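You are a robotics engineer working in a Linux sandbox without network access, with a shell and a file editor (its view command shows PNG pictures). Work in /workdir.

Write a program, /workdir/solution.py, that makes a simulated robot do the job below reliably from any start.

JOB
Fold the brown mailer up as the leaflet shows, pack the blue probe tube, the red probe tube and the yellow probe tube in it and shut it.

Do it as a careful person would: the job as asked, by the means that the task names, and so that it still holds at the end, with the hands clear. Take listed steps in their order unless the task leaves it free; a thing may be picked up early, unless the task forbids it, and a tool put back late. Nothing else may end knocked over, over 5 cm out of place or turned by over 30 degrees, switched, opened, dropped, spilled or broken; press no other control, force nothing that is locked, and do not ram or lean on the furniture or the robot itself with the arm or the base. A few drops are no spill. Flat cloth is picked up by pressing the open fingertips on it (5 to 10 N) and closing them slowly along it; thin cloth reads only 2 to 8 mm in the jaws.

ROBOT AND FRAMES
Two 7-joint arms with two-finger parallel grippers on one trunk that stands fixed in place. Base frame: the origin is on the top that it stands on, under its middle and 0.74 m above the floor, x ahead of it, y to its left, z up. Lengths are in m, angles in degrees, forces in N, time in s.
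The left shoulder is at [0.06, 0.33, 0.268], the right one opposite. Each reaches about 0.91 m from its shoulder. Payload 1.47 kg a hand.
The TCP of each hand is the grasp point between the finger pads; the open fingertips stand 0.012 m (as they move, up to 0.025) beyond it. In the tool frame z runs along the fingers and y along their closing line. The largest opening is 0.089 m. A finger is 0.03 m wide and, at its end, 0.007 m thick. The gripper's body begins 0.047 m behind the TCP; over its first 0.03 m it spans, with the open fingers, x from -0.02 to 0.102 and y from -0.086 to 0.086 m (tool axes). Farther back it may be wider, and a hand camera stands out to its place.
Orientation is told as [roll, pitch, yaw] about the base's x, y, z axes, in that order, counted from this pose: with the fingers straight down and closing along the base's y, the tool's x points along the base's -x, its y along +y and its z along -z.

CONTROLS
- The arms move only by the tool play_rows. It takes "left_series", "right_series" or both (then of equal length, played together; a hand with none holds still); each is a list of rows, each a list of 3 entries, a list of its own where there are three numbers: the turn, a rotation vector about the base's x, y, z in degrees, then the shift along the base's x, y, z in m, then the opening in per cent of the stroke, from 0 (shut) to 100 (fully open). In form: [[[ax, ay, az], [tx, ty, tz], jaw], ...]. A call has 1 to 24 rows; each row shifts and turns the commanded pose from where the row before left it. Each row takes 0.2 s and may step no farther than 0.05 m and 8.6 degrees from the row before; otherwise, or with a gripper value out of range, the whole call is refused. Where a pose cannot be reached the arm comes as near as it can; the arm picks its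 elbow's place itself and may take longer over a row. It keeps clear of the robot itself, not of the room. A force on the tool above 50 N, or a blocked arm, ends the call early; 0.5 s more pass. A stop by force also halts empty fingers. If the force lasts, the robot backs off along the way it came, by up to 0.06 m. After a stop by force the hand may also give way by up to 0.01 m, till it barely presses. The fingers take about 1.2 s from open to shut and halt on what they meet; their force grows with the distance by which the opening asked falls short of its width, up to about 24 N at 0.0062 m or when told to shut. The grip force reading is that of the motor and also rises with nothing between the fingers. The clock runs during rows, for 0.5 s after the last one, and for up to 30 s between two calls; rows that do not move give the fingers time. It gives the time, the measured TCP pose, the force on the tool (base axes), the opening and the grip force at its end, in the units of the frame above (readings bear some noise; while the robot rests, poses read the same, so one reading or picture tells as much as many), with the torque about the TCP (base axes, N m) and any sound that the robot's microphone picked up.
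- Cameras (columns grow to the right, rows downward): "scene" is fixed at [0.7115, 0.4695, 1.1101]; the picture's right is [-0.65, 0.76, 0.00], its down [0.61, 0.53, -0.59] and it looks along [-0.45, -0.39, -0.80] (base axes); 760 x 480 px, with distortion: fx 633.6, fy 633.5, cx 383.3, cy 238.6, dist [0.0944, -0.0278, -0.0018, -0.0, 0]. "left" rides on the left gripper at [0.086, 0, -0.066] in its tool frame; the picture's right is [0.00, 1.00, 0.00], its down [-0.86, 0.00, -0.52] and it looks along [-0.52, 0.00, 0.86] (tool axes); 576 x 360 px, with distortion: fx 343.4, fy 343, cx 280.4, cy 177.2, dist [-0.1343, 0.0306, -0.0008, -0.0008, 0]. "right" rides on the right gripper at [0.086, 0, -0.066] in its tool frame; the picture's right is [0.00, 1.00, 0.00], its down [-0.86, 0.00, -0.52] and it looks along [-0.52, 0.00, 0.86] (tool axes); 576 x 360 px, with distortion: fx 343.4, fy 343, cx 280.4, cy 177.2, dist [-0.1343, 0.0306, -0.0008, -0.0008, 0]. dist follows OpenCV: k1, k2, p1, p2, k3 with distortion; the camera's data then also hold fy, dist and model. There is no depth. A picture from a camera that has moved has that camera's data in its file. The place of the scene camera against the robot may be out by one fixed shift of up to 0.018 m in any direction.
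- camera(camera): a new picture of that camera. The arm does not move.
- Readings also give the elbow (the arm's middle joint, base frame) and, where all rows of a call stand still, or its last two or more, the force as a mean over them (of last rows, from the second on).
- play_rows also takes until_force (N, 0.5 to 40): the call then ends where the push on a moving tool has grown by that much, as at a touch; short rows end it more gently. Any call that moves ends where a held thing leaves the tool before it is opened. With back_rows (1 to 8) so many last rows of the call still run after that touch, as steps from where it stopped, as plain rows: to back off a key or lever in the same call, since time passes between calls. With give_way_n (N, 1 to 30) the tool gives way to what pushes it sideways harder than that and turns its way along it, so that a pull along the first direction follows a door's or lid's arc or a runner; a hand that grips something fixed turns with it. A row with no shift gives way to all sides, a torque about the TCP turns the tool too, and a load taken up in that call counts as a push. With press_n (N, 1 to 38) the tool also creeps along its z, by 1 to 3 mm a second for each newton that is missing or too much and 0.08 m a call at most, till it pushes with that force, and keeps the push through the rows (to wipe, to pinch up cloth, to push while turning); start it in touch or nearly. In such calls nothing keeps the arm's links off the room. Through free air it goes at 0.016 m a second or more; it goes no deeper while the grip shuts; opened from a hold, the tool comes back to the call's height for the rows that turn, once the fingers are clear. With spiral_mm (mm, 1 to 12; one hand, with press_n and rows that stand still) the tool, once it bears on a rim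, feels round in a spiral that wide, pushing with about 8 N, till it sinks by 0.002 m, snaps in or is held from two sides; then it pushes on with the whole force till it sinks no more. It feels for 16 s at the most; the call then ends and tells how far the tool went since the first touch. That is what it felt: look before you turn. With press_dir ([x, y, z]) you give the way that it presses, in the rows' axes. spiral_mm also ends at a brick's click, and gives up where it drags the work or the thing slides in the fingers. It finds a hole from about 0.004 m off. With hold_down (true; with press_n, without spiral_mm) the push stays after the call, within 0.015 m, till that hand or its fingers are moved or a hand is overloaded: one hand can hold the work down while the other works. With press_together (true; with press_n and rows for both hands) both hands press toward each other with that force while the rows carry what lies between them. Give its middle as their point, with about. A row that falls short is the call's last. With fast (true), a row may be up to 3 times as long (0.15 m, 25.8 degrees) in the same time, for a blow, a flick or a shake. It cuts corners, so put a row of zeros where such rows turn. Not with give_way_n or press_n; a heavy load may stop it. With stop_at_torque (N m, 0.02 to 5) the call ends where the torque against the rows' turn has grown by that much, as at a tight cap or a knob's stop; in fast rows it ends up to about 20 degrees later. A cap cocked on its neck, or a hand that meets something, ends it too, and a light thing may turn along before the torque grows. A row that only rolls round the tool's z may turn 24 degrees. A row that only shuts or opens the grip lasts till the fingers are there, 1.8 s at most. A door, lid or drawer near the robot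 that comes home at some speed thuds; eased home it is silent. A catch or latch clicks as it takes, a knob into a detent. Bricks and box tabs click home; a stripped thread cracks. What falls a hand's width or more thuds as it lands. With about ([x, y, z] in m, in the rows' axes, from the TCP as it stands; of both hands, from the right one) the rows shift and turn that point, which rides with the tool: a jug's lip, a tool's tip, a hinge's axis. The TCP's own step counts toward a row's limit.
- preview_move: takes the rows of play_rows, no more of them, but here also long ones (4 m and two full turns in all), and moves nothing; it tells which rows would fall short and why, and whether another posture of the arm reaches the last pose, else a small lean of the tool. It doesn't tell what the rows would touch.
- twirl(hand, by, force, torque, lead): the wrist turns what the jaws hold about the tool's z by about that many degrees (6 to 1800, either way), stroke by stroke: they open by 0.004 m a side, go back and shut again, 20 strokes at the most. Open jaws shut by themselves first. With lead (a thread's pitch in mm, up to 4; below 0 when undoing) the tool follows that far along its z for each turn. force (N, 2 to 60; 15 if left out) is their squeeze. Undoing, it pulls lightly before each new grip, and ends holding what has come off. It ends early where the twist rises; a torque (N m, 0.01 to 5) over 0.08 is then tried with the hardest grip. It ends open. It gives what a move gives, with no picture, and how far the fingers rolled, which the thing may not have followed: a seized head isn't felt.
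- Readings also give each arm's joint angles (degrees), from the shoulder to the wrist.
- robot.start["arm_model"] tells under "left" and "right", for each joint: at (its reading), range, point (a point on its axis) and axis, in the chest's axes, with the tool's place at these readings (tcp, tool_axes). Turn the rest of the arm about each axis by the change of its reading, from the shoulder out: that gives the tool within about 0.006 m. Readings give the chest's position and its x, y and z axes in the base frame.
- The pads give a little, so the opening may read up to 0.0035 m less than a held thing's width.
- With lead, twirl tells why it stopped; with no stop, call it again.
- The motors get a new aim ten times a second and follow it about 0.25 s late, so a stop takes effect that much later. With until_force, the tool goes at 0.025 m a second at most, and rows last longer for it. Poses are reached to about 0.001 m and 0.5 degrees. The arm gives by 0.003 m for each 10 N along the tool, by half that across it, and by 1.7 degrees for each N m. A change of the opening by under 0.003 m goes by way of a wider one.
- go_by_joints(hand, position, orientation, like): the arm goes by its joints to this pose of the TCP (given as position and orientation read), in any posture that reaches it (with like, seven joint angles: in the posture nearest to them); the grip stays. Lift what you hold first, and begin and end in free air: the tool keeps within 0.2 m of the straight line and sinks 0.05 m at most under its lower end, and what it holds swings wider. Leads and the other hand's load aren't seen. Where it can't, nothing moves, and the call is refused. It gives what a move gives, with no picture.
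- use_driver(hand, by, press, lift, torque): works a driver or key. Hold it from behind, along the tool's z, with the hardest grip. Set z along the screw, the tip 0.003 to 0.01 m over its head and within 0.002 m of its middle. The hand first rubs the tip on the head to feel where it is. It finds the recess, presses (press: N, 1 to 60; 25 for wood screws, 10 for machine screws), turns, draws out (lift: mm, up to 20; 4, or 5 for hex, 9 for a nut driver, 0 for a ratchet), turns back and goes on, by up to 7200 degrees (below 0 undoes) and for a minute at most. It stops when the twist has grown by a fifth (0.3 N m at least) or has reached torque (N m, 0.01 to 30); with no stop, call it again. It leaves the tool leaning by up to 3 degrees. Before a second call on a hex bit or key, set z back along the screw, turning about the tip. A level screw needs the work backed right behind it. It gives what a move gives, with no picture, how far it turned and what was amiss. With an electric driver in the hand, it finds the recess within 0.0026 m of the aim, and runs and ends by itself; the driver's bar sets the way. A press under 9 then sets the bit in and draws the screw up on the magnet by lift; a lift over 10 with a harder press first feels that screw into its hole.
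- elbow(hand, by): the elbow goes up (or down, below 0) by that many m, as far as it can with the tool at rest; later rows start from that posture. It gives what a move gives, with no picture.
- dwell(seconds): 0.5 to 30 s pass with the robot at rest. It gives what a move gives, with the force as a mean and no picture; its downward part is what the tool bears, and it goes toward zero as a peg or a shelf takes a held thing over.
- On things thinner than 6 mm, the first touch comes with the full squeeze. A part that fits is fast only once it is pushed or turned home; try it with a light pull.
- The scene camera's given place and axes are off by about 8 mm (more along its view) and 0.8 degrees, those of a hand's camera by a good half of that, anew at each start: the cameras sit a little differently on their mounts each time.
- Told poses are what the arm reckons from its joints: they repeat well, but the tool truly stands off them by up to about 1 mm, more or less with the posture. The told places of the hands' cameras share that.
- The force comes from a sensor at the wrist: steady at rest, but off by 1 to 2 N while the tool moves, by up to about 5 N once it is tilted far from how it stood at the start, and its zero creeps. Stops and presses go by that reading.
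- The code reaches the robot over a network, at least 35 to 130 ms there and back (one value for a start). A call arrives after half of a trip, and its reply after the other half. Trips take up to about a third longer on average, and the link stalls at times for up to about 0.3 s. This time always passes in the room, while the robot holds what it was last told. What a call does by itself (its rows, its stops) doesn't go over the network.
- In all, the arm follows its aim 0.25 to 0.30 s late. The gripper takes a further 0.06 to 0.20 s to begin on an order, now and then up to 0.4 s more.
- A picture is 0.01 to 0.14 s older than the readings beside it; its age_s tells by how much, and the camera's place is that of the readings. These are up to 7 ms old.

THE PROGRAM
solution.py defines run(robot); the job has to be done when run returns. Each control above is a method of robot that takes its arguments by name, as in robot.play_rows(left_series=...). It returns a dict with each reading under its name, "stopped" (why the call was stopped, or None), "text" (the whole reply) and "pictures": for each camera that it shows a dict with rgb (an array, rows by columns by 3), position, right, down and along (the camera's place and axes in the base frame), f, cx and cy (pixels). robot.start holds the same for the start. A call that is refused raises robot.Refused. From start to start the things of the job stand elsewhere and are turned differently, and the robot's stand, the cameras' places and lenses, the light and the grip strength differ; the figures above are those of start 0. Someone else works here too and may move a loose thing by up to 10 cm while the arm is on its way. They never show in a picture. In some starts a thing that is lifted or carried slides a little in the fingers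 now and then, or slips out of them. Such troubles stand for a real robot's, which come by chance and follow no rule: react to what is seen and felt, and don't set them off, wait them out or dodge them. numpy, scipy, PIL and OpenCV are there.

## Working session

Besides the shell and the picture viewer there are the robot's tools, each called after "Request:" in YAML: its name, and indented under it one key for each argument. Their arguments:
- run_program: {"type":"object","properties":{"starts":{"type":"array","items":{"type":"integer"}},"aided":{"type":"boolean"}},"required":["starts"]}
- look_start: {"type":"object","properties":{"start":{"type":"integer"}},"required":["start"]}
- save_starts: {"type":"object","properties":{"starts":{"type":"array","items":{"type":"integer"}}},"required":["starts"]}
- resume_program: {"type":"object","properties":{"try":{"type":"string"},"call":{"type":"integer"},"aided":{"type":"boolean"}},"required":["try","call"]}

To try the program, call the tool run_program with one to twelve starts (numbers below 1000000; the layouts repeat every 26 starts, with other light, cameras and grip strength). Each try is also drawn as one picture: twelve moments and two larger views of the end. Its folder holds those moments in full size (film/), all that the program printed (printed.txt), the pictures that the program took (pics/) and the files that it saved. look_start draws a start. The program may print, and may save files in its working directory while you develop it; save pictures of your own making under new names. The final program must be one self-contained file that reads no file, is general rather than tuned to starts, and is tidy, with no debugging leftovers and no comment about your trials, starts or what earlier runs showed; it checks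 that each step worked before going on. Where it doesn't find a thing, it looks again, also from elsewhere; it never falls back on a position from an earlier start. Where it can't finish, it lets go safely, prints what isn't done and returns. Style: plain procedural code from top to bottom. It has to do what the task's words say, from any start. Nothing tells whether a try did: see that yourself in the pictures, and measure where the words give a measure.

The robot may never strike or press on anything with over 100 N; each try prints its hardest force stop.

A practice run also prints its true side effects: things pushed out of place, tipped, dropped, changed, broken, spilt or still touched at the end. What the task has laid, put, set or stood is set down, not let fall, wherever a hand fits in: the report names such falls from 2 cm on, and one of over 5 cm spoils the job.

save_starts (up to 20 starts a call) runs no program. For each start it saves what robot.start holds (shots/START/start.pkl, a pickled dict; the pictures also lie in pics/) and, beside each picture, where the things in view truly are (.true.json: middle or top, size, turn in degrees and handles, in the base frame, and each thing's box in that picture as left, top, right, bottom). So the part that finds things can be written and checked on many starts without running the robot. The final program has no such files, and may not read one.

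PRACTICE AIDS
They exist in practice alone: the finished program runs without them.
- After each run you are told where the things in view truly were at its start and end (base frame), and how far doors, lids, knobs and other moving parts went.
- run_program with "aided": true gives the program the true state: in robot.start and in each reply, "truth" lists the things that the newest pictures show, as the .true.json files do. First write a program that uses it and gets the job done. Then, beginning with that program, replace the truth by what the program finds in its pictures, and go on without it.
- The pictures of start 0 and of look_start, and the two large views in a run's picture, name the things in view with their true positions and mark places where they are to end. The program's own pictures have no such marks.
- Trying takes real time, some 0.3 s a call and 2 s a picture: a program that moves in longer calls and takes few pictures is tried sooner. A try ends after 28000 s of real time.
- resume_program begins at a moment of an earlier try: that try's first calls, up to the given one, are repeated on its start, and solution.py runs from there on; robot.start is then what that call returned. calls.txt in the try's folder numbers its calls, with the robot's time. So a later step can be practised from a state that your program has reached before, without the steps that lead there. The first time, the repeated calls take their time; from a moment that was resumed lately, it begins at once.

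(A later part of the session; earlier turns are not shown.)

```bash
cd /workdir; cat src/a_motion.py src/b_model.py
```

```text
"""Fold the brown mailer up, pack the three probe tubes in it and shut it.

The right hand turns the mailer on the bench, holds it down and packs the tubes; the left hand
looks and folds. All is found by fitting the shapes of mailer and tubes to the hand cameras' pictures.

Lengths are in mm and angles in degrees. A hand's pose is (TCP, tool axes, opening). The mailer's
own axes are u (toward its front wall), v (along its length) and z (up); a side is 1 or -1 by v.
"""
import re

import cv2
import numpy as np
from scipy.spatial.transform import Rotation

UP = np.array([0.0, 0.0, 1.0])
FINGERS_DOWN = np.diag([-1.0, 1.0, -1.0])
STROKE = 88.8
ARM_BASE = {"left": np.array([60.0, 330.0]), "right": np.array([60.0, -330.0])}
# Where each hand waits, and the elbow-up posture that it takes there.
REST = {"left": ((510, 220, 330), (14, -3, 0, 104, 0, 79, 14)),
        "right": ((420, -220, 250), (17, -19, 0, 132, 0, 66, 17))}
# The middle of the range of directions into which each wrist can turn its camera.
WRIST_MIDDLE = {"left": -30.0, "right": 70.0}
OVER_LID = 240.0  # the height at which a hand clears the open lid

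state = {}  # the robot, its last reply, and what has been seen of the bench, mailer and tubes


class Trouble(Exception):
    """A step did not go as planned."""


# ---------------------------------------------------------------- geometry

def cs(angle):
    """Cosine and sine."""
    return np.cos(np.radians(angle)), np.sin(np.radians(angle))


def wrap(angle, period=360.0):
    return (angle + period / 2) % period - period / 2


def unit(vector):
    return np.asarray(vector, float) / np.linalg.norm(vector)


def spin(axis, angle):
    return Rotation.from_rotvec(unit(axis) * angle, degrees=True).as_matrix()


def lean(azimuth, tilt):
    """The direction that leans from upright by tilt toward azimuth."""
    (ca, sa), (ct, st) = cs(azimuth), cs(tilt)
    return np.array([ca * st, sa * st, ct])


def tool_axes(back, camera):
    """Tool axes with the wrist toward back and the hand's camera toward camera."""
    z = -unit(back)
    x = unit(camera - z * np.dot(camera, z))
    return np.stack([x, np.cross(z, x), z], 1)


def fingertips(point, axes, opening=0.0, x=0.0):
    """The pose that puts the fingers' ends (x along their width) at point."""
    beyond = np.sqrt(55.0 ** 2 - (opening / 2 - 9) ** 2) - 30
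    return point - axes @ (x, 0, beyond), axes, opening


def moved(pose, shift=(0, 0, 0), back=0.0, opening=None):
    """A pose shifted, drawn back along its fingers, or with another opening."""
    return pose[0] + shift - pose[1][:, 2] * back, pose[1], pose[2] if opening is None else opening


def box_frame(place=None):
    """The mailer's origin and axes at a place (x, y, yaw), by default where it was last seen."""
    x, y, yaw = state["place"] if place is None else place
    c, s = cs(yaw)
    return np.array([x, y, 0.0]), np.array([[s, c, 0], [-c, s, 0], [0, 0, 1.0]])


def at(u, v, z):
    """A point given in the mailer's axes, in the base frame."""
    origin, axes = box_frame()
    return origin + axes @ (u, v, z)


def along_box(u, v, z):
    return box_frame()[1] @ (u, v, z)


def tool(back, camera):
    """tool_axes, for directions given in the mailer's axes."""
    return tool_axes(along_box(*back), along_box(*camera))


# ---------------------------------------------------------------- moving the arms

def pose_of(hand):
    reply = state["reply"]
    turn = Rotation.from_euler("xyz", reply[hand + "_orientation"], degrees=True).as_matrix()
    return np.array(reply[hand + "_position"]) * 1000, turn @ FINGERS_DOWN, state[hand + " opening"]


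def opening_of(hand):
    return state["reply"][hand + "_opening"] * 1000


def call(control, **arguments):
    """Use one of the robot's controls and keep its reply."""
    robot = state["robot"]
    try:
        reply = getattr(robot, control)(**arguments)
    except robot.Refused as refusal:
        raise Trouble(f"{control} was refused: {refusal}")
    state["reply"] = reply
    state["clicks"] += "click" in reply["text"]
    return reply


def in_steps(start, way, step, turn):
    """The poses of way, with as many between them as keep each row short."""
    poses = []
    for goal in way:
        twist = Rotation.from_matrix(goal[1] @ start[1].T).as_rotvec()
        count = max(np.linalg.norm(goal[0] - start[0]) / step, np.degrees(np.linalg.norm(twist)) / turn, 1)
        for k in np.linspace(0, 1, int(np.ceil(count)) + 1)[1:]:
            poses.append((start[0] + k * (goal[0] - start[0]),
                          Rotation.from_rotvec(k * twist).as_matrix() @ start[1], goal[2]))
        start = goal
    return poses


def move(hand, way, step=30.0, turn=8.4, may_fall_short=False, **options):
    """Lead a hand through the poses of way. Returns True if until_force ended it at a touch."""
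    while way:
        start = pose_of(hand)
        poses = in_steps(start, way, step, turn)
        batch, way = poses[:24], poses[24:]
        rows = [[Rotation.from_matrix(b[1] @ a[1].T).as_rotvec(degrees=True).tolist(),
                 ((b[0] - a[0]) / 1000).tolist(), float(np.clip(100 * b[2] / STROKE, 0, 100))]
                for a, b in zip([start] + batch, batch)]
        reply = call("play_rows", **{hand + "_series": rows}, **options)
        text = reply["text"]
        stop = re.search(r"stopped in row (\d+)[^\n]*", text)
        row = min(int(stop.group(1)), len(batch)) if stop else len(batch)
        state[hand + " opening"] = batch[row - 1][2]
        if stop and "held thing left" in stop.group(0):
            way = batch[row - 1:] + way
        elif stop and "as much as was asked" in stop.group(0):
            return True
        elif reply["stopped"] or "out of reach" in text:
            if may_fall_short:
                break
            raise Trouble(f"the {hand} hand " + (stop.group(0) if stop else "could not reach its goal"))
    return False


def set_opening(hand, opening):
    move(hand, [moved(pose_of(hand), opening=opening)])


def wait(seconds):
    call("dwell", seconds=seconds)


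def lift(hand, height, **options):
    pose = pose_of(hand)
    if pose[0][2] < height - 1:
        move(hand, [moved(pose, UP * (height - pose[0][2]))], **options)


def camera_azimuth(hand, axes):
    middle = WRIST_MIDDLE[hand]
    return middle + wrap(np.degrees(np.arctan2(axes[1, 0], axes[0, 0])) - middle)


def travel(hand, goal, height):
    """Go up to height, across with the wrist turning the way that it can, and down to goal."""
    start = pose_of(hand)
    a, b = (moved(p, UP * max(0, height - p[0][2]), opening=goal[2]) for p in (start, goal))
    first, last = camera_azimuth(hand, a[1]), camera_azimuth(hand, b[1])
    way = [moved(a, opening=start[2]), b]
    if abs(last - first) > 100:
        halfway = tool_axes(-a[1][:, 2] - b[1][:, 2], lean((first + last) / 2, 90))
        way.insert(1, ((a[0] + b[0]) / 2, halfway, goal[2]))
        move(hand, way, step=48)
        raise_elbow(hand)
        way = []
    move(hand, way + [goal], step=48)


def raise_elbow(hand):
    call("elbow", hand=hand, by=0.3)


def go_to_rest(hand):
    """Bring a hand to where it waits; there the arm takes its usual posture again."""
    position, posture = REST[hand]
    goal = (np.array(position, float), tool_axes(UP, lean(0, 90)), state[hand + " opening"])
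    if np.linalg.norm(pose_of(hand)[0] - goal[0]) < 3:
        return
    lift(hand, 220 if hand == "left" else OVER_LID + 20, may_fall_short=True)
    call("go_by_joints", hand=hand, position=(goal[0] / 1000).tolist(), orientation=[0, 0, 180], like=list(posture))


def press(hand, force, rows=5, stay=False):
    """Push straight down with force; with stay, keep pushing until the hand is moved again."""
    still = [[[0, 0, 0], [0, 0, 0], 100 * state[hand + " opening"] / STROKE]] * rows
    reply = call("play_rows", **{hand + "_series": still}, press_n=force, press_dir=[0, 0, -1], hold_down=stay)
    if "passed its limit" in (reply["stopped"] or ""):
        raise Trouble(f"a hand was overloaded while the {hand} one pressed")


def touch_down(hand, pose, slack=5.0):
    """Come down to pose from above until the fingers touch, and check the height of the touch."""
    for force in (3, 6):
        touched = move(hand, [moved(pose, UP * -8)], step=5, until_force=force)
        if touched and abs(pose_of(hand)[0][2] - pose[0][2]) < slack:
            return
    raise Trouble(f"the {hand} hand did not touch down at the expected height")


# ---------------------------------------------------------------- the mailer's shape

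def panel_table():
    """For each panel: the panel that it hangs on, its hinge (point, axis) and its flat outline."""
    notch = [(107.5 - 10 * np.cos(a), 10 * np.sin(a)) for a in np.linspace(-np.pi / 2, np.pi / 2, 7)]
    table = {
        "floor": (None, None, None, [(-49, -119), (49, -119), (49, 119), (-49, 119)]),
        "front": ("floor", (49, 0), (0, -1), [(49, -116), (107.5, -116), *notch, (107.5, 116), (49, 116)]),
        "back": ("floor", (-49, 0), (0, 1), [(-49, -116), (-108, -116), (-108, 116), (-49, 116)]),
        "lid": ("back", (-108, 0), (0, 1), [(-108, -108.5), (-203, -108.5), (-203, 108.5), (-108, 108.5)]),
        "tuck": ("lid", (-203, 0), (0, 1), [(-203, -104.5), (-236, -104.5), (-250, -98.5), (-256, -84.5),
                                            (-256, 84.5), (-250, 98.5), (-236, 104.5), (-203, 104.5)]),
    }
    ear = [(52, 116), (105, 116), (105, 138), (90, 161.5), (52, 161.5)]
    for side in (1, -1):
        for name, parent, hinge, outline in (
                ("front ear", "front", 116, ear),
                ("back ear", "back", 116, [(-u, v) for u, v in ear]),
                ("outer wall", "floor", 119, [(-51, 119), (51, 119), (51, 178), (-51, 178)]),
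                ("wall top", ("outer wall", side), 178, [(-47, 178), (47, 178), (47, 185), (-47, 185)]),
                ("inner wall", ("wall top", side), 185, [(-47, 185), (47, 185), (44, 243.5), (9, 243.5), (9, 246),
                                                         (-9, 246), (-9, 243.5), (-44, 243.5)]),
                ("wing", "lid", 108.5, [(-110, 108.5), (-114, 120), (-124, 134), (-138, 148), (-153, 159.5),
                                        (-180, 159.5), (-197, 108.5)])):
            table[name, side] = (parent, (0, side * hinge), (side, 0), [(u, side * v) for u, v in outline])
    return table


PANELS = panel_table()
CARD = 3.0
TUBE_LENGTH, TUBE_WIDTH = 204.0, 18.0


def panel_frames(folds):
    """Turn and shift that take each flat panel to its place in the mailer's axes."""
    frames = {"floor": (np.eye(3), np.zeros(3))}
    for name, (parent, point, axis, _) in PANELS.items():
        if parent:
            turn, shift = frames[parent]
            fold, hinge = spin((*axis, 0), folds[name]), np.array([*point, CARD / 2])
            frames[name] = (turn @ fold, shift + turn @ (hinge - fold @ hinge))
    return frames


def rim_samples(outline, spacing):
    """Points along a flat outline, and the outward direction at each."""
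    corners = np.array(outline, float)
    following = np.roll(corners, -1, 0)
    sense = np.sign(np.sum(corners[:, 0] * following[:, 1] - corners[:, 1] * following[:, 0]))
    points, outward = [], []
    for a, b in zip(corners, following):
        count = max(1, round(np.linalg.norm(b - a) / spacing))
        for k in (np.arange(count) + 0.5) / count:
            points.append([*(a + k * (b - a)), CARD / 2])
            outward.append(sense * unit([b[1] - a[1], a[0] - b[0], 0]))
    return np.array(points), np.array(outward)


def rim_points(folds, spacing=15.0):
    """Points along the outlines of all panels, in the mailer's axes."""
    frames = panel_frames(folds)
    return np.concatenate([rim_samples(PANELS[name][3], spacing)[0] @ turn.T + shift
                           for name, (turn, shift) in frames.items()])


# ---------------------------------------------------------------- room to turn the mailer

def distance_to_tube(points, tube):
    axis = np.array(cs(tube[2]))
    offset = points[..., :2] - tube[:2]
    along = np.clip(offset @ axis, -TUBE_LENGTH / 2, TUBE_LENGTH / 2)
    return np.linalg.norm(offset - along[..., None] * axis, axis=-1) - TUBE_WIDTH / 2


def clearance(points, spots, yaw):
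    """For each spot, the least gap that the mailer leaves there to the tubes, the robot and the shelf."""
    turned = points @ box_frame((0, 0, yaw))[1].T
    low = spots[:, None] + turned[turned[:, 2] < TUBE_WIDTH + 6, :2]
    high = spots[:, None] + turned[turned[:, 2] > 8, :2]
    gaps = [distance_to_tube(low, tube).min(1) for tube in state["tubes"].values()]
    for centre, radius in ((ARM_BASE["left"], 86), ((0, 0), 52), ((50, 0), 32)):
        gaps.append(np.linalg.norm(high - centre, axis=2).min(1) - radius)
    gaps.append(state["bench left"] + 70 - spots[:, 1] - turned[:, 1].max())
    return np.min(gaps, 0)


def plan_turn(wish, yaw, v, later_folds):
    """The cheapest row of places that ends near wish at yaw, for a hand that holds the front wall at v."""
    start, edge = state["place"], state["bench front"]
    spots = np.array([(x, y) for x in np.arange(edge - 35, 160, -10.0) for y in np.arange(45, 310, 10.0)])
    yaws = np.linspace(start[2], yaw, int(abs(yaw - start[2]) / 7.5) + 2)
    yaws = np.concatenate([[start[2]] * 3, yaws, [yaw] * 3])
    points = rim_points(state["folds"], 24)
    steps = np.sum((spots[:, None] - spots) ** 2, 2) / 40
    cost, came_from = np.sum((spots - start[:2]) ** 2, 1) / 40, []
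    for angle in yaws:
        grip = spots + (box_frame((0, 0, angle))[1] @ (49, v, 0))[:2]
        cost = cost + 4 * np.maximum(0, 12 - clearance(points, spots, angle))
        cost += 50 * np.maximum(0, np.linalg.norm(grip - ARM_BASE["right"], axis=1) - 675)
        came_from.append(np.argmin(cost + steps, 1))
        cost = np.min(cost + steps, 1)
    cost += 3 * np.linalg.norm(spots - wish, axis=1)
    cost += 60 * np.maximum(0, 12 - clearance(np.concatenate([points, rim_points(later_folds)]), spots, yaw))
    cost[np.abs(edge - 110 - spots[:, 0]) > 46] = np.inf
    chain = [np.argmin(cost)]
    for choice in came_from[::-1]:
        chain.append(choice[chain[-1]])
    places = np.column_stack([spots[chain[::-1]], [*yaws, yaw]])
    places[1:-1] = (places[:-2] + 2 * places[1:-1] + places[2:]) / 4
    return [place for place, before in zip(places, [start, *places]) if np.abs(place - before).max() > 0.1]
```

```bash
cd /workdir; cat src/c_vision.py; cat src/z_log.py
```

```text
# ---------------------------------------------------------------- pictures

FOCAL, CANVAS = 340.0, (640, 390)
COLOURS = ("blue", "red", "yellow")
BENCH_HUE = (-0.29, -0.21)  # log(red / green) and log(blue / green), called warm and cool below


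def without_cast(hand, camera, warm, cool, green):
    """Take the camera's colour cast out of a picture's hues, going by the green of the bench in it."""
    x, y = np.meshgrid(np.arange(60, 290, 4.0), np.arange(-440, 400, 4.0))
    pixels = project(camera, np.dstack([x, y, 0 * x]))
    hues = np.dstack([read(warm, pixels), read(cool, pixels)])[read(green, pixels) > 50] - BENCH_HUE
    known = hand in state["casts"]
    cast = state["casts"].get(hand, np.zeros(2))
    greenish = (np.abs((hues - cast) @ (1, 1)) < 0.17) & (np.abs((hues - cast) @ (1, -1)) < (0.25 if known else 0.7))
    if greenish.sum() > 200:
        cast = state["casts"][hand] = np.median(hues[greenish], 0)
    return warm - cast[0], cool - cast[1]


def make_view(hand, picture):
    """A hand camera's picture without its distortion, sorted into materials.

    Each material has a shade that falls off across its edge, a map of where it is and a map of
    what counts as background to it.
    """
    lens = np.array([[picture["f"], 0, picture["cx"]], [0, picture["fy"], picture["cy"]], [0, 0, 1]])
    ideal = np.array([[FOCAL, 0, CANVAS[0] / 2], [0, FOCAL, CANVAS[1] / 2], [0, 0, 1]])
    source = cv2.initUndistortRectifyMap(lens, np.array(picture["dist"], float), None, ideal, CANVAS, cv2.CV_32FC1)
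    rgb = cv2.remap(cv2.GaussianBlur(np.float32(picture["rgb"]), (0, 0), 0.7), *source, cv2.INTER_LINEAR)
    red, green, blue = cv2.split(rgb + 6)
    camera = np.array(picture["position"]) * 1000, np.array([picture["right"], picture["down"], picture["along"]]).T
    warm, cool = without_cast(hand, camera, np.log(red / green), np.log(blue / green), green)
    bench = (np.abs(warm - BENCH_HUE[0]) < 0.16) & (np.abs(cool - BENCH_HUE[1]) < 0.2) & (green > 50)
    brown = warm + 0.55 * cool
    even = cv2.GaussianBlur(brown, (0, 0), 0.8)
    card = (even > -0.055) & (warm - cool > 0.24) & (cool > -0.9) & (warm < 0.65)
    ground = (even < -0.065) & (cool < -0.1) & (cool > -0.75)
    view = {"hand": hand, "position": camera[0], "axes": camera[1],
            "bench": bench & (green > 0.6 * np.median(green[bench])) if bench.any() else bench,
            "label": (np.hypot(warm, cool) < 0.2) & (green > 70),
            "mailer": (brown * green, card, ground)}
    for colour, shade, found in (("blue", blue - red, (cool > 0.2) & (warm < -0.4) & (blue > 50)),
                                 ("red", red - green, (warm > 0.75) & (cool > -0.55) & (red > 45)),
                                 ("yellow", red + green - 2 * blue, (cool < -1.0) & (warm < 0.55) & (red > 60))):
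        view[colour] = (shade, found, ~found & (ground | card))
    light = np.log(green)
    grain = np.abs(light - cv2.GaussianBlur(light, (0, 0), 2)) + np.abs(even - cv2.GaussianBlur(even, (0, 0), 2))
    view["grain"] = cv2.GaussianBlur(grain, (0, 0), 1.3)
    return view


def take_view(hand):
    return make_view(hand, state["robot"].camera(camera=hand)["pictures"][hand])


def camera_of(view, values=None):
    """Where the camera truly was: its told place, corrected by how it sits on its mount."""
    mount = np.array([(values or state["mounts"]).get((view["hand"], k), 0.0) for k in range(6)])
    return (view["position"] + view["axes"] @ mount[:3],
            view["axes"] @ Rotation.from_rotvec(mount[3:], degrees=True).as_matrix())


def project(camera, points):
    local = (points - camera[0]) @ camera[1]
    return FOCAL * local[..., :2] / np.maximum(local[..., 2:], 20) + np.divide(CANVAS, 2)


def read(image, pixels):
    """The image's values at pixels (rows by columns by 2); zero outside of it."""
    return cv2.remap(np.float32(image), np.float32(pixels), None, cv2.INTER_LINEAR)


# ---------------------------------------------------------------- fitting shapes to pictures

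PLACE = ("x", "y", "yaw")


def solid(outline, thickness):
    """A slab: its corners, points along its rim with their outward directions, and its thickness."""
    corners = np.array([(*corner, z) for z in (0, thickness) for corner in outline], float)
    return (corners, *rim_samples(outline, 6), thickness)


SOLIDS = {name: solid(panel[3], CARD) for name, panel in PANELS.items()}
# A tube's ends get many points, since they alone tell its place along its length.
SOLIDS["tube"] = solid([(end * k * TUBE_WIDTH, end * TUBE_LENGTH / 2)
                        for end in (1, -1) for k in np.linspace(-0.5, 0.5, 13)], TUBE_WIDTH)


def frames_of(thing, values):
    """Turn and shift of each solid of the mailer, or of a tube, in the base frame."""
    origin, axes = box_frame((values["x"], values["y"], values["yaw"]))
    if thing == "mailer":
        return {name: (axes @ turn, origin + axes @ shift) for name, (turn, shift) in panel_frames(values).items()}
    return {"tube": (axes, origin)}


def placed(frames, owners, points):
    """Points given on their solids, in the base frame."""
    turns, shifts = (np.array(part)[owners] for part in zip(*frames.values()))
    return np.einsum("nij,nj->ni", turns, points) + shifts


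def within(polygon, points):
    """Which points lie in a convex polygon."""
    sides, offsets = np.roll(polygon, -1, 0) - polygon, points[:, None] - polygon
    turns = sides[:, 0] * offsets[..., 1] - sides[:, 1] * offsets[..., 0]
    return (turns > 0).all(1) | (turns < 0).all(1)


def silhouette(frames, camera):
    """Points on the outline that the camera sees: their solids, places on those, and normals in the picture."""
    hulls, found = [], []
    for owner, (name, (turn, shift)) in enumerate(frames.items()):
        corners, rim, outward, thickness = SOLIDS[name]
        hulls.append(cv2.convexHull(np.float32(project(camera, corners @ turn.T + shift)))[:, 0])
        eye = (camera[0] - shift) @ turn
        on_top = (eye[2] > thickness / 2) ^ (np.sum((eye - rim) * outward, 1) > 0)
        points = rim * (1, 1, 0) + np.outer(on_top, UP * thickness)
        pixels = project(camera, points @ turn.T + shift)
        run = project(camera, (points + np.cross(UP, outward)) @ turn.T + shift) - pixels
        length = np.linalg.norm(run, axis=1)
        normals = run[:, ::-1] * (1, -1) / (length[:, None] + 1e-9)
        normals *= np.sign(np.sum(normals * (pixels - hulls[-1].mean(0)), 1))[:, None]
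        found.append([part[length > 0.3] for part in (np.full(len(rim), owner), points, pixels, normals)])
    owners, points, pixels, normals = map(np.concatenate, zip(*found))
    free = ~np.any([within(hull, pixels + gap * normals) for hull in hulls for gap in (2, 5)], 0)
    return owners[free], points[free], normals[free]


def search(views, thing, values, reach, step, turns):
    """The place on a grid round that of values where the thing's outline best parts it from the ground."""
    offsets = np.arange(-(reach // step), reach // step + 1) * step
    shifts = np.float32([(x, y, 0) for x in offsets for y in offsets])
    gap, best = 0.7 * step + 1.5, (-np.inf, None)
    for turn in turns:
        frames = frames_of(thing, {**values, "yaw": values["yaw"] + turn})
        score = -0.01 * (np.linalg.norm(shifts, axis=1) + abs(turn))
        for view in views:
            _, inside, outside = view[thing]
            if thing != "mailer":
                inside = inside + 0.4 * view["label"]
            camera = camera_of(view, values)
            owners, points, normals = (part[::2] for part in silhouette(frames, camera))
            pixels = project(camera, placed(frames, owners, points) + shifts[:, None])
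            near, far = pixels - gap * normals, pixels + gap * normals
            score += np.sum(read(inside, near) * read(outside, far) - 0.3 * read(outside, near), 1)
        k = np.argmax(score)
        if score[k] > best[0]:
            best = score[k], (values["x"] + shifts[k, 0], values["y"] + shifts[k, 1], values["yaw"] + turn)
    return {**values, **dict(zip(PLACE, best[1]))}


def nearest_edges(material, pixels, normals, reach):
    """How far along each normal the material's edge lies (nan: none), and where one could have been seen."""
    shade, inside, outside = material
    offsets = np.arange(-reach - 3, reach + 3.1, 0.5)
    line = pixels[:, None] + offsets[:, None] * normals[:, None]
    across = normals[:, None, ::-1] * (1, -1)
    shade, inside, outside = (np.mean([read(image, line + k * across) for k in (-2, 0, 2)], 0)
                              for image in (shade, inside, outside))
    fall = shade[:, 4:-8] - shade[:, 8:-4]
    fall = np.maximum(fall, 0) * (inside[:, :-12] > 0.5) * (outside[:, 12:] > 0.5)
    offsets = offsets[6:-6]
    peak = np.argmax(fall * (1 - 0.5 * (offsets / reach) ** 2), 1)
    weights = fall ** 3 * (np.abs(offsets - offsets[peak, None]) < 1.6)
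    found = weights.sum(1) > 1
    distance = np.where(found, weights @ offsets / np.maximum(weights.sum(1), 1), np.nan)
    return distance, np.mean(np.maximum(inside, outside) > 0.5, 1) > 0.85


def refine(views, thing, values, doubts, reaches=(10, 7, 4, 3)):
    """Adjust the values named in doubts until the thing's outline lies on its edges in all views.

    Also returns the share of the visible outline that then lies on an edge.
    """
    keys, spread = list(doubts), np.array(list(doubts.values()), float)
    start, change = values, np.zeros(len(doubts))
    for reach in reaches:
        nudged = [values] + [{**values, key: values.get(key, 0.0) + 0.1} for key in keys]
        frames = [frames_of(thing, each) for each in nudged]
        slopes, distances, open_to_view = [], [], []
        for view in views:
            owners, points, normals = silhouette(frames[0], camera_of(view, values))
            pixels = np.array([project(camera_of(view, each), placed(frame, owners, points))
                               for each, frame in zip(nudged, frames)])
            distance, visible = nearest_edges(view[thing], pixels[0], normals, reach)
            slopes.append(np.sum((pixels[1:] - pixels[0]) * normals, 2).T / 0.1)
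            distances.append(distance)
            open_to_view.append(visible)
        slopes, distances, open_to_view = map(np.concatenate, (slopes, distances, open_to_view))
        found = ~np.isnan(distances)
        slopes, distances, step = slopes[found], distances[found], np.zeros(len(keys))
        for scale in (reach, reach / 2, reach / 3, reach / 4):
            weights = 0.5 / (1 + ((distances - slopes @ step) / scale) ** 2) ** 2
            knowledge = slopes.T * weights @ slopes + np.diag(spread ** -2)
            step = np.linalg.solve(knowledge, slopes.T * weights @ distances - change / spread ** 2)
        change += step
        values = {**start, **{key: start.get(key, 0.0) + delta for key, delta in zip(keys, change)}}
    on_edge = np.sum(np.abs(distances - slopes @ step) < 1.8)
    return values, on_edge / (np.sum(open_to_view | found) + 5)


def hangs_on(name, other):
    """Whether a panel swings with another one."""
    return name is not None and (name == other or hangs_on(PANELS[name][0], other))


def cut_edges(frames, camera, parts):
    """Pixels along the cut edges of the named panels, weighted by how well the camera sees each."""
    flat = {name: cv2.convexHull(np.float32(panel[3]))[:, 0] for name, panel in PANELS.items()}
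    points, steps = [], []
    for part in parts:
        (turn, shift), (_, rim, outward, _) = frames[part], SOLIDS[part]
        cut = ~np.any([within(flat[name], (rim + outward)[:, :2]) for name in PANELS if name != part], 0)
        points.append(rim[cut] @ turn.T + shift)
        steps.append(np.cross(UP, outward[cut]) @ turn.T)
    points, steps = np.concatenate(points), np.concatenate(steps)
    pixels = project(camera, points)
    weights = np.minimum(np.linalg.norm(project(camera, points + steps) - pixels, axis=1), 1.5)
    for part, (turn, shift) in frames.items():
        eye, rays = (camera[0] - shift) @ turn, (points - camera[0]) @ turn
        share = (CARD / 2 - eye[2]) / (rays[:, 2] + 1e-9)
        nearer = (share > 0) & ((1 - share) * np.linalg.norm(rays, axis=1) > 5)
        weights *= ~(nearer & within(flat[part], (eye + share[:, None] * rays)[:, :2]))
    return pixels, weights


def scan_fold(view, values, name, angles):
    """For each angle of a fold, how well the picture shows the cut edges that swing with it."""
    camera, frames = camera_of(view, values), frames_of("mailer", values)
    swinging = [part for part in PANELS if hangs_on(part, name)]
    rest = {part: frame for part, frame in frames.items() if part not in swinging}
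    _, card, ground = view["mailer"]
    by_card = cv2.dilate(np.uint8(card), np.ones((5, 5)))
    evidence = by_card * np.minimum(view["grain"] / 0.06, 1) - 0.45 * (by_card | ground)
    # Edges that the other panels account for are no evidence.
    pixels, weights = cut_edges(frames, camera, rest)
    outline = project(camera, placed(rest, *silhouette(rest, camera)[:2]))
    known = np.zeros(card.shape, np.uint8)
    for pixel in np.clip(np.concatenate([pixels[weights > 0], outline]), -99, 999).astype(int):
        cv2.circle(known, pixel.tolist(), 5, 1, -1)
    evidence = np.where(known, np.minimum(evidence, 0), evidence)
    support = []
    for angle in angles:
        pixels, weights = cut_edges(frames_of("mailer", {**values, name: angle}), camera, swinging)
        support.append(np.sum(weights * read(evidence, pixels[None])))
    return np.array(support)


# ---------------------------------------------------------------- finding the things

SIDE_WALL = ("outer wall", "wall top", "inner wall")


def upright(x, y, z, azimuth=0.0):
    """A pose to look from: the fingers down and open, the camera toward azimuth."""
    return np.array([x, y, z], float), tool_axes(UP, lean(azimuth, 90)), STROKE


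def watch(edges=(), shapes=()):
    """Say what the next looks are to find out: folds to tell from their cut edges, or shapes to choose from."""
    state["edges"], state["shapes"] = list(edges), list(shapes) or [{}]


def fit_mailer(view, held=False):
    """The mailer's place and folds in a view, and the share of its outline that bears them out."""
    fits = []
    for rank, shape in enumerate(state["shapes"]):
        values = {**state["mounts"], **state["folds"], **shape, **dict(zip(PLACE, state["place"]))}
        doubts = {name: 2.5 for name in PANELS if values[name] > 20 and name[0] not in SIDE_WALL}
        doubts.update({"lid": 1.0, "tuck": 1.0, **dict.fromkeys(shape, 4.0)})
        doubts.update(zip(PLACE, (0.3, 0.3, 0.1) if held else (8, 8, 4)))
        starts = [values]
        if not held:
            starts.append(search([view], "mailer", values, 126, 9, np.arange(-40, 41, 4.0)))
            starts = [search([view], "mailer", start, 16, 4, np.arange(-6, 7, 2.0)) for start in starts]
        for far, start in enumerate(starts):
            settled, share = refine([view], "mailer", start, doubts)
            fits.append((share - 0.08 * far - 0.03 * (rank > 0), values, settled, doubts))
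    _, values, settled, doubts = max(fits, key=lambda fit: fit[0])
    for name in state["edges"]:
        angles = np.arange(-6, 112, 3.0)
        support = scan_fold(view, settled, name, angles)
        if support.max() > 2:
            settled[name] = values[name] = angles[np.argmax(support)]
    return refine([view], "mailer", {**values, **{key: settled[key] for key in PLACE}}, doubts)


def note_mailer(view, held=False):
    """Note where a view shows the mailer. Returns True if it was seen well, about where it should be."""
    values, share = fit_mailer(view, held)
    if share < (0.25 if held else 0.55):
        return False
    before, state["place"] = state["place"], np.array([values[key] for key in PLACE])
    if np.linalg.norm((state["place"] - before)[:2]) > 35:
        return False
    state["folds"] = {name: values[name] for name in PANELS}
    return True


def look_at_mailer():
    """Measure the mailer with the left hand's camera, from other places if the first will not do."""
    for dx, dy, z in ((175, -15, 240), (170, -10, 245), (150, 50, 310), (150, -70, 310), (175, -15, 240)):
        x, y, _ = state["place"]
        travel("left", upright(x + dx, y + dy, z), 0 if pose_of("left")[0][0] > x + 140 else 150)
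        if note_mailer(take_view("left")):
            return
    raise Trouble("the mailer cannot be made out")


def look_along_lid():
    """Measure the lean of the lid and the fold of its tuck flap while the mailer is held down."""
    travel("left", (at(10, 105, 290), tool(lean(0, 15), (0, 1, 0)), 62.0), 270)
    note_mailer(take_view("left"), held=True)


def look_into_mailer():
    """The places (u, v) of the tubes that lie in the mailer; v is told from a tube's far end."""
    lift("right", 225)
    move("right", [(at(30, 55, 235), tool(UP, (0, 1, 0)), 66.0)], step=48)
    view = take_view("right")
    if not note_mailer(view):
        raise Trouble("the mailer is not where it was left")
    u, v = np.meshgrid(np.arange(-47, 48.0), np.arange(-130, 100.0))
    origin, axes = box_frame()
    pixels = project(camera_of(view), origin + np.dstack([u, v, 0 * u + CARD + TUBE_WIDTH]) @ axes.T)
    inside = {}
    for colour in COLOURS:
        found = read(view[colour][1], pixels) > 0.5
        rows = found.sum(1) > TUBE_WIDTH / 2
        if rows[v[:, 0] < -60].sum() > 12 and rows[v[:, 0] > 40].sum() > 12:
            inside[colour] = (np.median(u[found & (v > 40)]), v[rows].min() + TUBE_LENGTH / 2)
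    return inside


def fit_tube(views, colour, place, reach):
    """The place of a tube that lies within reach of place, and the share of its outline that bears it out."""
    values = {**state["mounts"], "x": place[0], "y": place[1], "yaw": 0.0}
    values = search(views, colour, values, reach, 8, np.arange(-88, 90, 4.0))
    values = search(views, colour, values, 15, 3, np.arange(-4, 5, 2.0))
    values, share = refine(views, colour, values, {"x": 10, "y": 10, "yaw": 5}, (6, 4, 3))
    return np.array([values["x"], values["y"], wrap(values["yaw"], 180)]), share


def views_from(hand, poses):
    """A view from each pose; each new attempt at a step looks from higher up and farther to one side."""
    shift = state["attempt"] * np.array([0, 10 * (-1) ** state["attempt"], 10])
    views = []
    for pose in poses:
        travel(hand, moved(upright(*pose), shift), 0)
        views.append(take_view(hand))
    return views


def search_for_tube(colour):
    """Look over the whole bench for a tube."""
    lift("right", 250)
    for x, y in ((370, -100), (370, -260), (390, 40), (280, -140), (400, 170)):
        place, share = fit_tube(views_from("right", [(x, y, 290)]), colour, (x - 160, y), 200)
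        if share > 0.38:
            state["tubes"][colour] = place
            return
    raise Trouble(f"the {colour} tube cannot be found")


def look_at_tube(colour, pose_over):
    """Measure a tube from close by, from the pose that pose_over gives for its place."""
    for _ in range(4):
        before = state["tubes"][colour]
        travel("right", pose_over(before), 125)
        place, share = fit_tube([take_view("right")], colour, before, 128)
        if share < 0.38:
            search_for_tube(colour)
            continue
        state["tubes"][colour] = place
        if np.linalg.norm((place - before)[:2]) < 20:
            return
    raise Trouble(f"the {colour} tube cannot be made out")


def bench_edge(view, axis, across):
    """How far the bench reaches along x (axis 0) or y (axis 1), going by the lines at across."""
    along = np.arange(200, 700, 2.0)
    points = np.zeros((len(along), len(across), 3))
    points[..., axis], points[..., 1 - axis] = along[:, None], across
    on_bench = read(view["bench"], project(camera_of(view), points)).mean(1) > 0.15
    if not on_bench.any():
        raise Trouble("the bench's edge cannot be made out")
    return along[on_bench].max()


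def survey():
    """Find the blank, the tubes and the bench's edges; the blank also shows how the cameras sit on the hands."""
    state["casts"] = {}
    go_to_rest("right")
    go_to_rest("left")
    left = views_from("left", [(270, 30, 250, -90), (420, 110, 220), (440, 240, 260)])
    go_to_rest("left")
    right = views_from("right", [(420, -220, 250), (400, 10, 250), (290, 50, 210, -90), (240, -20, 280, -90),
                                 (260, -170, 280, -90)])
    go_to_rest("right")
    values = {**state["folds"], "x": 240, "y": 190, "yaw": 90}
    values = search([left[0], left[2], right[3]], "mailer", values, 190, 12, np.arange(-180, 180, 6.0))
    values = search(left + right, "mailer", values, 10, 5, np.arange(-4, 5, 2.0))
    mounts = {(hand, k): doubt for hand in REST for k, doubt in enumerate((3, 3, 7, 0.5, 0.5, 0.5))}
    doubts = {"x": 20, "y": 20, "yaw": 10, **mounts}
    values, share = refine(left + right, "mailer", values, doubts, (20, 14, 10, 7, 4, 3, 3))
    if share < 0.8:
        raise Trouble("the views of the blank do not agree")
    state["mounts"] = {key: values[key] for key in mounts}
    state["bench front"] = bench_edge(right[4], 0, np.arange(-220, -60, 4.0))
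    state["bench left"] = bench_edge(left[2], 1, np.arange(50, 290, 4.0))
    for colour in COLOURS:
        state["tubes"][colour], share = fit_tube([right[0], right[1], right[4]], colour, (150, -140), 200)
        if share < 0.25:
            search_for_tube(colour)
    state["place"] = np.array([values[key] for key in PLACE])


# ======== development logging (uses the truth, where given, only to print errors) ========
import pickle, copy, traceback
NAMES = {'front wall': 'front', 'back wall': 'back', 'lid': 'lid', 'tuck flap': 'tuck'}
for w, sd in (('right', 1), ('left', -1)):
    for n in ('front ear', 'back ear', 'outer wall', 'wall top', 'inner wall'): NAMES[f'{w} {n}'] = (n, sd)
    NAMES[f'{w} lid wing'] = ('wing', sd)
TRUE = {'folds': dict.fromkeys(PANELS, 0.0), 'tubes': {}, 'seen': set(), 'place': None}
NCALL, NLOOK, SHOWN = [0], [0], {}
def short(k): return k if isinstance(k, str) else ''.join(w[0] for w in k[0].split()) + '+-'[k[1] < 0]
def absorb(r):
    TRUE['seen'] = set()
    for t in r.get('truth', []):
        n = t['name'].replace('brown mailer', '').strip()
        if 'now' in t: TRUE['folds'][NAMES[n]] = t['now']; TRUE['seen'].add(NAMES[n])
        elif n == '': TRUE['place'] = np.array([t['centre'][0] * 1000, t['centre'][1] * 1000, t['yaw']]); TRUE['seen'].add('place')
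        elif 'tube' in n: TRUE['tubes'][n.split()[0]] = np.array([t['centre'][0] * 1000, t['centre'][1] * 1000, wrap(t['yaw'], 180), t['centre'][2] * 1000]); TRUE['seen'].add(n.split()[0])
def plain(): return copy.deepcopy({k: v for k, v in state.items() if k not in ('robot', 'reply')})
def say(*a): print('%3.0f c%d' % (state['reply']['time_s'], NCALL[0]), *a)
def ints(v): return ','.join('%.0f' % x for x in v).replace('-0,', '0,')
def take_view(hand):
    r = state['robot'].camera(camera=hand); absorb(r); NLOOK[0] += 1
    pickle.dump({'pics': [(hand, r['pictures'][hand])], 'prior': plain(), 'call': NCALL[0], 'true': TRUE, 'by': [f.name for f in traceback.extract_stack()[-5:-1]]}, open(f'look{NLOOK[0]:03d}.pkl', 'wb'))
    return make_view(hand, r['pictures'][hand])
LOG = open('log.txt', 'w', buffering=1); _print = print
def say(*a): _print('%3.0f c%d' % (state['reply']['time_s'], NCALL[0]), *a, file=LOG)
def print(*a, **k): _print(*a, **k, file=LOG); ('L_position' in str(a[0])) or _print(*a, **k)
_fit_mailer = fit_mailer
def fit_mailer(view, held=False):
    v, sh = _fit_mailer(view, held)
    p = np.array([v[k] for k in PLACE]); out = [f'L{NLOOK[0]}', ints(p)]
    if np.abs(p - state['place']).max() > 5: out.append('moved ' + ints(p - state['place']))
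    if sh < 0.75: out.append('sh%.2f' % sh)
    if 'place' in TRUE['seen']:
        e = p - TRUE['place']; e[2] = wrap(e[2])
        if np.abs(e).max() > 2: out.append('ERR ' + ints(e))
    for k in PANELS:
        bad = k in TRUE['seen'] and abs(v[k] - TRUE['folds'][k]) > 5
        if (abs(v[k] - SHOWN.get(k, 0)) > 3.5 and (k[0] not in SIDE_WALL or v['outer wall', k[1]] < 80)) or (bad and SHOWN.get((k, 't')) != round(TRUE['folds'][k] / 3)):
            out.append(f'{short(k)}={v[k]:.0f}' + (f"/{TRUE['folds'][k]:.0f}" if k in TRUE['seen'] else '')); SHOWN[k] = v[k]; SHOWN[k, 't'] = round(TRUE['folds'][k] / 3)
    if len(out) > 2: say(*out)
    return v, sh
_fit_tube = fit_tube
def fit_tube(views, colour, place, reach):
    p, sh = _fit_tube(views, colour, place, reach)
    e = p - TRUE['tubes'][colour][:3] if colour in TRUE['tubes'] else 0 * p
    if sh < 0.55 or np.abs(e).max() > 2.5 or (len(views) == 1 and np.abs(p[:2] - place[:2]).max() > 8): say(f'L{NLOOK[0]}', colour, ints(p), 'sh%.2f' % sh, 'err', ints(e))
    return p, sh
_look_into = look_into_mailer
def look_into_mailer():
    r = _look_into(); out = []
    for c, uv in r.items():
        out.append(f'{c[0]}({ints(uv)})')
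        if c in TRUE['seen'] and TRUE['place'] is not None:
            o, M = box_frame(TRUE['place']); t = ((np.r_[TRUE['tubes'][c][:2], 0] - o) @ M)[:2]
            if np.abs(t - uv).max() > 2: out[-1] += f'/({ints(t)})'
    if out: say('in', *out)
    return r
_set_opening = set_opening
def set_opening(hand, opening):
    if hand == 'left' and opening < 20: say('thick %.1f' % opening_of('left'))
    _set_opening(hand, opening)
_call = call
def call(control, **a):
    r = _call(control, **a)
    if 'heard' in r['text']: say([l for l in r['text'].split('\n') if 'heard' in l][0], a.get('press_n', ''), traceback.extract_stack()[-3].name)
    return r
_let_go = let_go
def let_go():
    import sys
    t = sys.exc_info()[1]
    if t:
        say('in', *[f.name for f in traceback.extract_tb(t.__traceback__)[1:]])
        print(*[l[:120].replace('left', 'L').replace('right', 'R') for l in state['reply']['text'].split('\n') if l.split(':')[0].split('_')[-1] in ('position',) or 'contact' in l or 'reach' in l], sep='; ')
        for c in ('scene', 'left', 'right'): state['robot'].camera(camera=c)
        FAILS.append(1)
    _let_go()
    if len(FAILS) > MOST_FAILS: raise StopIteration
FAILS = []
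class Counting:
    def __init__(s, robot): s.r = robot; s.Refused = robot.Refused
    def __getattr__(s, n):
        def f(**k):
            NCALL[0] += 1; return getattr(s.r, n)(**k)
        return f
def run(robot):
    state.clear()
    state.update({"robot": Counting(robot), "reply": robot.start, "clicks": 0, "locked": 0, "edges": [], "shapes": [{}], "tubes": {},
                  "mounts": {}, "casts": {}, "folds": dict.fromkeys(PANELS, 0.0), "left opening": STROKE, "right opening": STROKE})
    first = 0
    if RESUME:
        d = pickle.loads(RESUME); first = d['step']; state.update(d['state']); TRUE.update(d['true']); NCALL[0] = d['call']; SHOWN.update(state['folds'])
    try:
        for k, step in list(enumerate(STEPS))[first:LAST]:
            pickle.dump({'step': k, 'state': plain(), 'true': TRUE, 'call': NCALL[0]}, open(f'step{k}.pkl', 'wb'))
            if k == 1: say(ints(state['place']), 'bench', state['bench front'], state['bench left'])
            if not carry_out(*step): return print('NOT DONE', step[0])
    except StopIteration:
        return print('GIVEN UP')
    print('done')
MOST_FAILS = 6
_is_held_down = is_held_down
def is_held_down():
    f = state["reply"]["right_contact_force"][2]
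    if abs(f - 20) > 5: say('hold %.0f' % f)
    return _is_held_down()
_move = move
def move(hand, way, *a, **k):
    r = _move(hand, way, *a, **k)
    if traceback.extract_stack()[-2].name == 'swing_lid_shut' and k.get('until_force') == 22:
        say('swing F', ints(np.array(state['reply']['left_contact_force']) @ box_frame()[1]), 'o %.1f' % opening_of('left'))
    return r
_call2 = call
def call(control, **a):
    r = _call2(control, **a)
    if 'held thing left' in r['text']: say('left the tool', [f.name for f in traceback.extract_stack()[-6:-1] if f.name not in ('move', 'call')][-1])
    return r
```

```bash
cd /workdir; ls runs/091_start186 | head -50; ls runs/091_start186/* | head -80; cat runs/091_start186/printed.txt | tail -30
```

```text
calls.txt
film
film.png
log.txt
look001.pkl
look002.pkl
look003.pkl
look004.pkl
look005.pkl
look006.pkl
look007.pkl
look008.pkl
look009.pkl
look010.pkl
look011.pkl
look012.pkl
look013.pkl
look014.pkl
look015.pkl
look016.pkl
look017.pkl
look018.pkl
look019.pkl
look020.pkl
look021.pkl
look022.pkl
look023.pkl
look024.pkl
look025.pkl
look026.pkl
look027.pkl
look028.pkl
look029.pkl
look030.pkl
look031.pkl
look032.pkl
look033.pkl
look034.pkl
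look035.pkl
look036.pkl
look037.pkl
look038.pkl
look039.pkl
look040.pkl
look041.pkl
look042.pkl
look043.pkl
look044.pkl
look045.pkl
look046.pkl
runs/091_start186/calls.txt
runs/091_start186/film.png
runs/091_start186/log.txt
runs/091_start186/look001.pkl
runs/091_start186/look002.pkl
runs/091_start186/look003.pkl
runs/091_start186/look004.pkl
runs/091_start186/look005.pkl
runs/091_start186/look006.pkl
runs/091_start186/look007.pkl
runs/091_start186/look008.pkl
runs/091_start186/look009.pkl
runs/091_start186/look010.pkl
runs/091_start186/look011.pkl
runs/091_start186/look012.pkl
runs/091_start186/look013.pkl
runs/091_start186/look014.pkl
runs/091_start186/look015.pkl
runs/091_start186/look016.pkl
runs/091_start186/look017.pkl
runs/091_start186/look018.pkl
runs/091_start186/look019.pkl
runs/091_start186/look020.pkl
runs/091_start186/look021.pkl
runs/091_start186/look022.pkl
runs/091_start186/look023.pkl
runs/091_start186/look024.pkl
runs/091_start186/look025.pkl
runs/091_start186/look026.pkl
runs/091_start186/look027.pkl
runs/091_start186/look028.pkl
runs/091_start186/look029.pkl
runs/091_start186/look030.pkl
runs/091_start186/look031.pkl
runs/091_start186/look032.pkl
runs/091_start186/look033.pkl
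runs/091_start186/look034.pkl
runs/091_start186/look035.pkl
runs/091_start186/look036.pkl
runs/091_start186/look037.pkl
runs/091_start186/look038.pkl
runs/091_start186/look039.pkl
runs/091_start186/look040.pkl
runs/091_start186/look041.pkl
runs/091_start186/look042.pkl
runs/091_start186/look043.pkl
runs/091_start186/look044.pkl
runs/091_start186/look045.pkl
runs/091_start186/look046.pkl
runs/091_start186/look047.pkl
runs/091_start186/look048.pkl
runs/091_start186/look049.pkl
runs/091_start186/printed.txt
runs/091_start186/solution.py
runs/091_start186/step0.pkl
runs/091_start186/step1.pkl
runs/091_start186/step2.pkl
runs/091_start186/step3.pkl
runs/091_start186/step4.pkl
runs/091_start186/step5.pkl
runs/091_start186/step6.pkl
runs/091_start186/step7.pkl
runs/091_start186/step8.pkl

runs/091_start186/film:
00_0s.png
01_44s.png
02_71s.png
03_109s.png
04_160s.png
05_205s.png
06_292s.png
07_366s.png
08_509s.png
09_672s.png
10_706s.png
11_812s.png

runs/091_start186/pics:
000_left.json
While shutting the lid: the left hand came down on the tuck flap.
While shutting the lid: the left hand came down on the tuck flap.
While shutting the lid: the left hand came down on the tuck flap.
done
```

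```bash
cd /workdir; cat runs/091_start186/log.txt | tail -32; sed -n '290,360p' runs/091_start186/calls.txt | cut -c1-150; ls runs/091_start186/pics | tail -40; cat dev/util.py
```

```text
471 c205 L24 255,140,2 w+=84
502 c223 L27 254,138,2 w-=97
502 c223 in b(17,1)
515 c229 in b(-16,1)
551 c251 in b(-18,0) r(16,0)
563 c257 in b(-33,1) r(-14,1)
600 c279 in b(-34,1) r(-16,2) y(17,0)
633 c295 L37 285,46,90 sh0.65
While shutting the lid: the left hand came down on the tuck flap.
638 c297 in shut_lid crease_tuck
L_position: [0.2353, 0.0773, 0.1902]; L_contact_force: [0.4, 0.0, -0.3]; R_position: [0.2909, -0.0893, 0.0766]; R_contact_force: [-5.3, -3.5, 24.5]
655 c307 L38 286,46,90 tuck=108
668 c314 L40 287,47,90 sh0.67 tuck=0
While shutting the lid: the left hand came down on the tuck flap.
672 c316 in shut_lid crease_tuck
L_position: [0.2377, 0.0776, 0.1914]; L_contact_force: [1.1, -0.5, -0.3]; R_position: [0.2937, -0.0882, 0.0767]; R_contact_force: [-5.5, -3.8, 25.0]
687 c326 L41 287,47,90 tuck=105
701 c333 L43 288,48,90 sh0.61 tuck=-3
While shutting the lid: the left hand came down on the tuck flap.
705 c335 in shut_lid crease_tuck
L_position: [0.2417, 0.0774, 0.1943]; L_contact_force: [0.6, -0.3, -0.1]; R_position: [0.2963, -0.0876, 0.0764]; R_contact_force: [-5.2, -3.3, 25.4]
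721 c345 L44 289,47,91 tuck=102
734 c352 L46 289,49,91 sh0.70 tuck=3
743 c356 left the tool crease_tuck
744 c357 left the tool crease_tuck
755 c362 L47 289,49,91 sh0.67 back=90 tuck=54
767 c366 swing F 7,0,8 o 25.5
768 c367 swing F 5,0,7 o 36.5
786 c375 L48 294,52,91 front=82 lid=91 tuck=90
799 c380 left the tool lock_side
807 c385 L49 293,59,93 moved -1,7,2
done
290 624.1 s play_rows
291 625.8 s play_rows
292 628.6 s play_rows
293 628.8 s camera
294 633.2 s play_rows
295 633.3 s camera
296 635.4 s play_rows
297 638.2 s play_rows
298 638.3 s camera
299 638.5 s camera
300 638.6 s camera
301 641.9 s play_rows
302 644.8 s go_by_joints
303 647.1 s play_rows
304 648.9 s play_rows
305 652.1 s go_by_joints
306 654.9 s play_rows
307 655.1 s camera
308 659.0 s play_rows
309 660.6 s play_rows
310 662.2 s play_rows
311 663.5 s play_rows
312 663.7 s camera
313 667.6 s play_rows
314 667.7 s camera
315 669.6 s play_rows
316 672.4 s play_rows
317 672.5 s camera
318 672.6 s camera
319 672.8 s camera
320 675.4 s play_rows
321 678.5 s go_by_joints
322 680.9 s play_rows
323 682.6 s play_rows
324 685.3 s go_by_joints
325 687.4 s play_rows
326 687.5 s camera
327 691.5 s play_rows
328 693.1 s play_rows
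329 695.4 s play_rows
330 696.6 s play_rows
331 696.8 s camera
332 700.7 s play_rows
333 700.8 s camera
334 702.7 s play_rows
335 705.4 s play_rows
336 705.5 s camera
337 705.7 s camera
338 705.8 s camera
339 708.3 s play_rows
340 712.0 s go_by_joints
341 714.5 s play_rows
342 716.1 s play_rows
343 718.8 s go_by_joints
344 721.0 s play_rows
345 721.2 s camera
346 725.5 s play_rows
347 727.0 s play_rows
348 728.8 s play_rows
349 730.1 s play_rows
350 730.2 s camera
351 734.3 s play_rows
352 734.4 s camera
353 736.3 s play_rows
354 738.8 s play_rows
355 740.3 s play_rows
356 742.8 s play_rows
357 744.5 s play_rows
358 745.4 s play_rows
359 750.0 s dwell
360 752.7 s play_rows
345_left.json
345_left.png
346_right.json
346_right.png
353_left.json
353_left.png
358_left.json
358_left.png
360_left.json
360_left.png
364_scene.json
364_scene.png
365_left.json
365_left.png
366_right.json
366_right.png
373_left.json
373_left.png
378_left.json
378_left.png
380_left.json
380_left.png
383_scene.json
383_scene.png
384_left.json
384_left.png
385_right.json
385_right.png
392_left.json
392_left.png
397_left.json
397_left.png
399_left.json
399_left.png
410_left.json
410_left.png
424_left.json
424_left.png
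434_left.json
434_left.png
import numpy as np, json, cv2, pickle, glob, os
from PIL import Image, ImageDraw
def load(path):
    c=json.load(open(path.replace('.png','.json')))
    for k in ('position','right','down','along','dist'): c[k]=np.array(c[k],float)
    c['rgb']=np.array(Image.open(path).convert('RGB'))
    return c
def proj(c,P):
    d=np.asarray(P,float)-c['position']
    z=d@c['along']; x=d@c['right']/z; y=d@c['down']/z
    k1,k2,p1,p2,k3=c['dist']; r=x*x+y*y; g=1+k1*r+k2*r*r+k3*r**3
    xd=x*g+2*p1*x*y+p2*(r+2*x*x); yd=y*g+p1*(r+2*y*y)+2*p2*x*y
    return np.stack([c['f']*xd+c['cx'],c['fy']*yd+c['cy']],-1)
def ortho(c,x0,x1,y0,y1,z,res):
    xs=np.arange(x1,x0,-res); ys=np.arange(y1,y0,-res)
    X,Y=np.meshgrid(xs,ys,indexing='ij')
    uv=proj(c,np.stack([X,Y,0*X+z],-1)).astype(np.float32)
    return cv2.remap(c['rgb'],uv[...,0],uv[...,1],cv2.INTER_CUBIC)
def sheet(paths,out='/workdir/v/a.jpg',cols=3,w=640,labels=None):
    ims=[Image.open(p).convert('RGB') if isinstance(p,str) else Image.fromarray(p) for p in paths]
    h=int(w*ims[0].height/ims[0].width); rows=(len(ims)+cols-1)//cols
    S=Image.new('RGB',(w*cols,h*rows))
    for i,a in enumerate(ims):
        a=a.resize((w,h),Image.LANCZOS)
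        t=labels[i] if labels else (os.path.basename(paths[i]) if isinstance(paths[i],str) else str(i))
        ImageDraw.Draw(a).text((4,2),t,fill='yellow',font_size=16)
        S.paste(a,(w*(i%cols),h*(i//cols)))
    S.save(out,quality=88)
```

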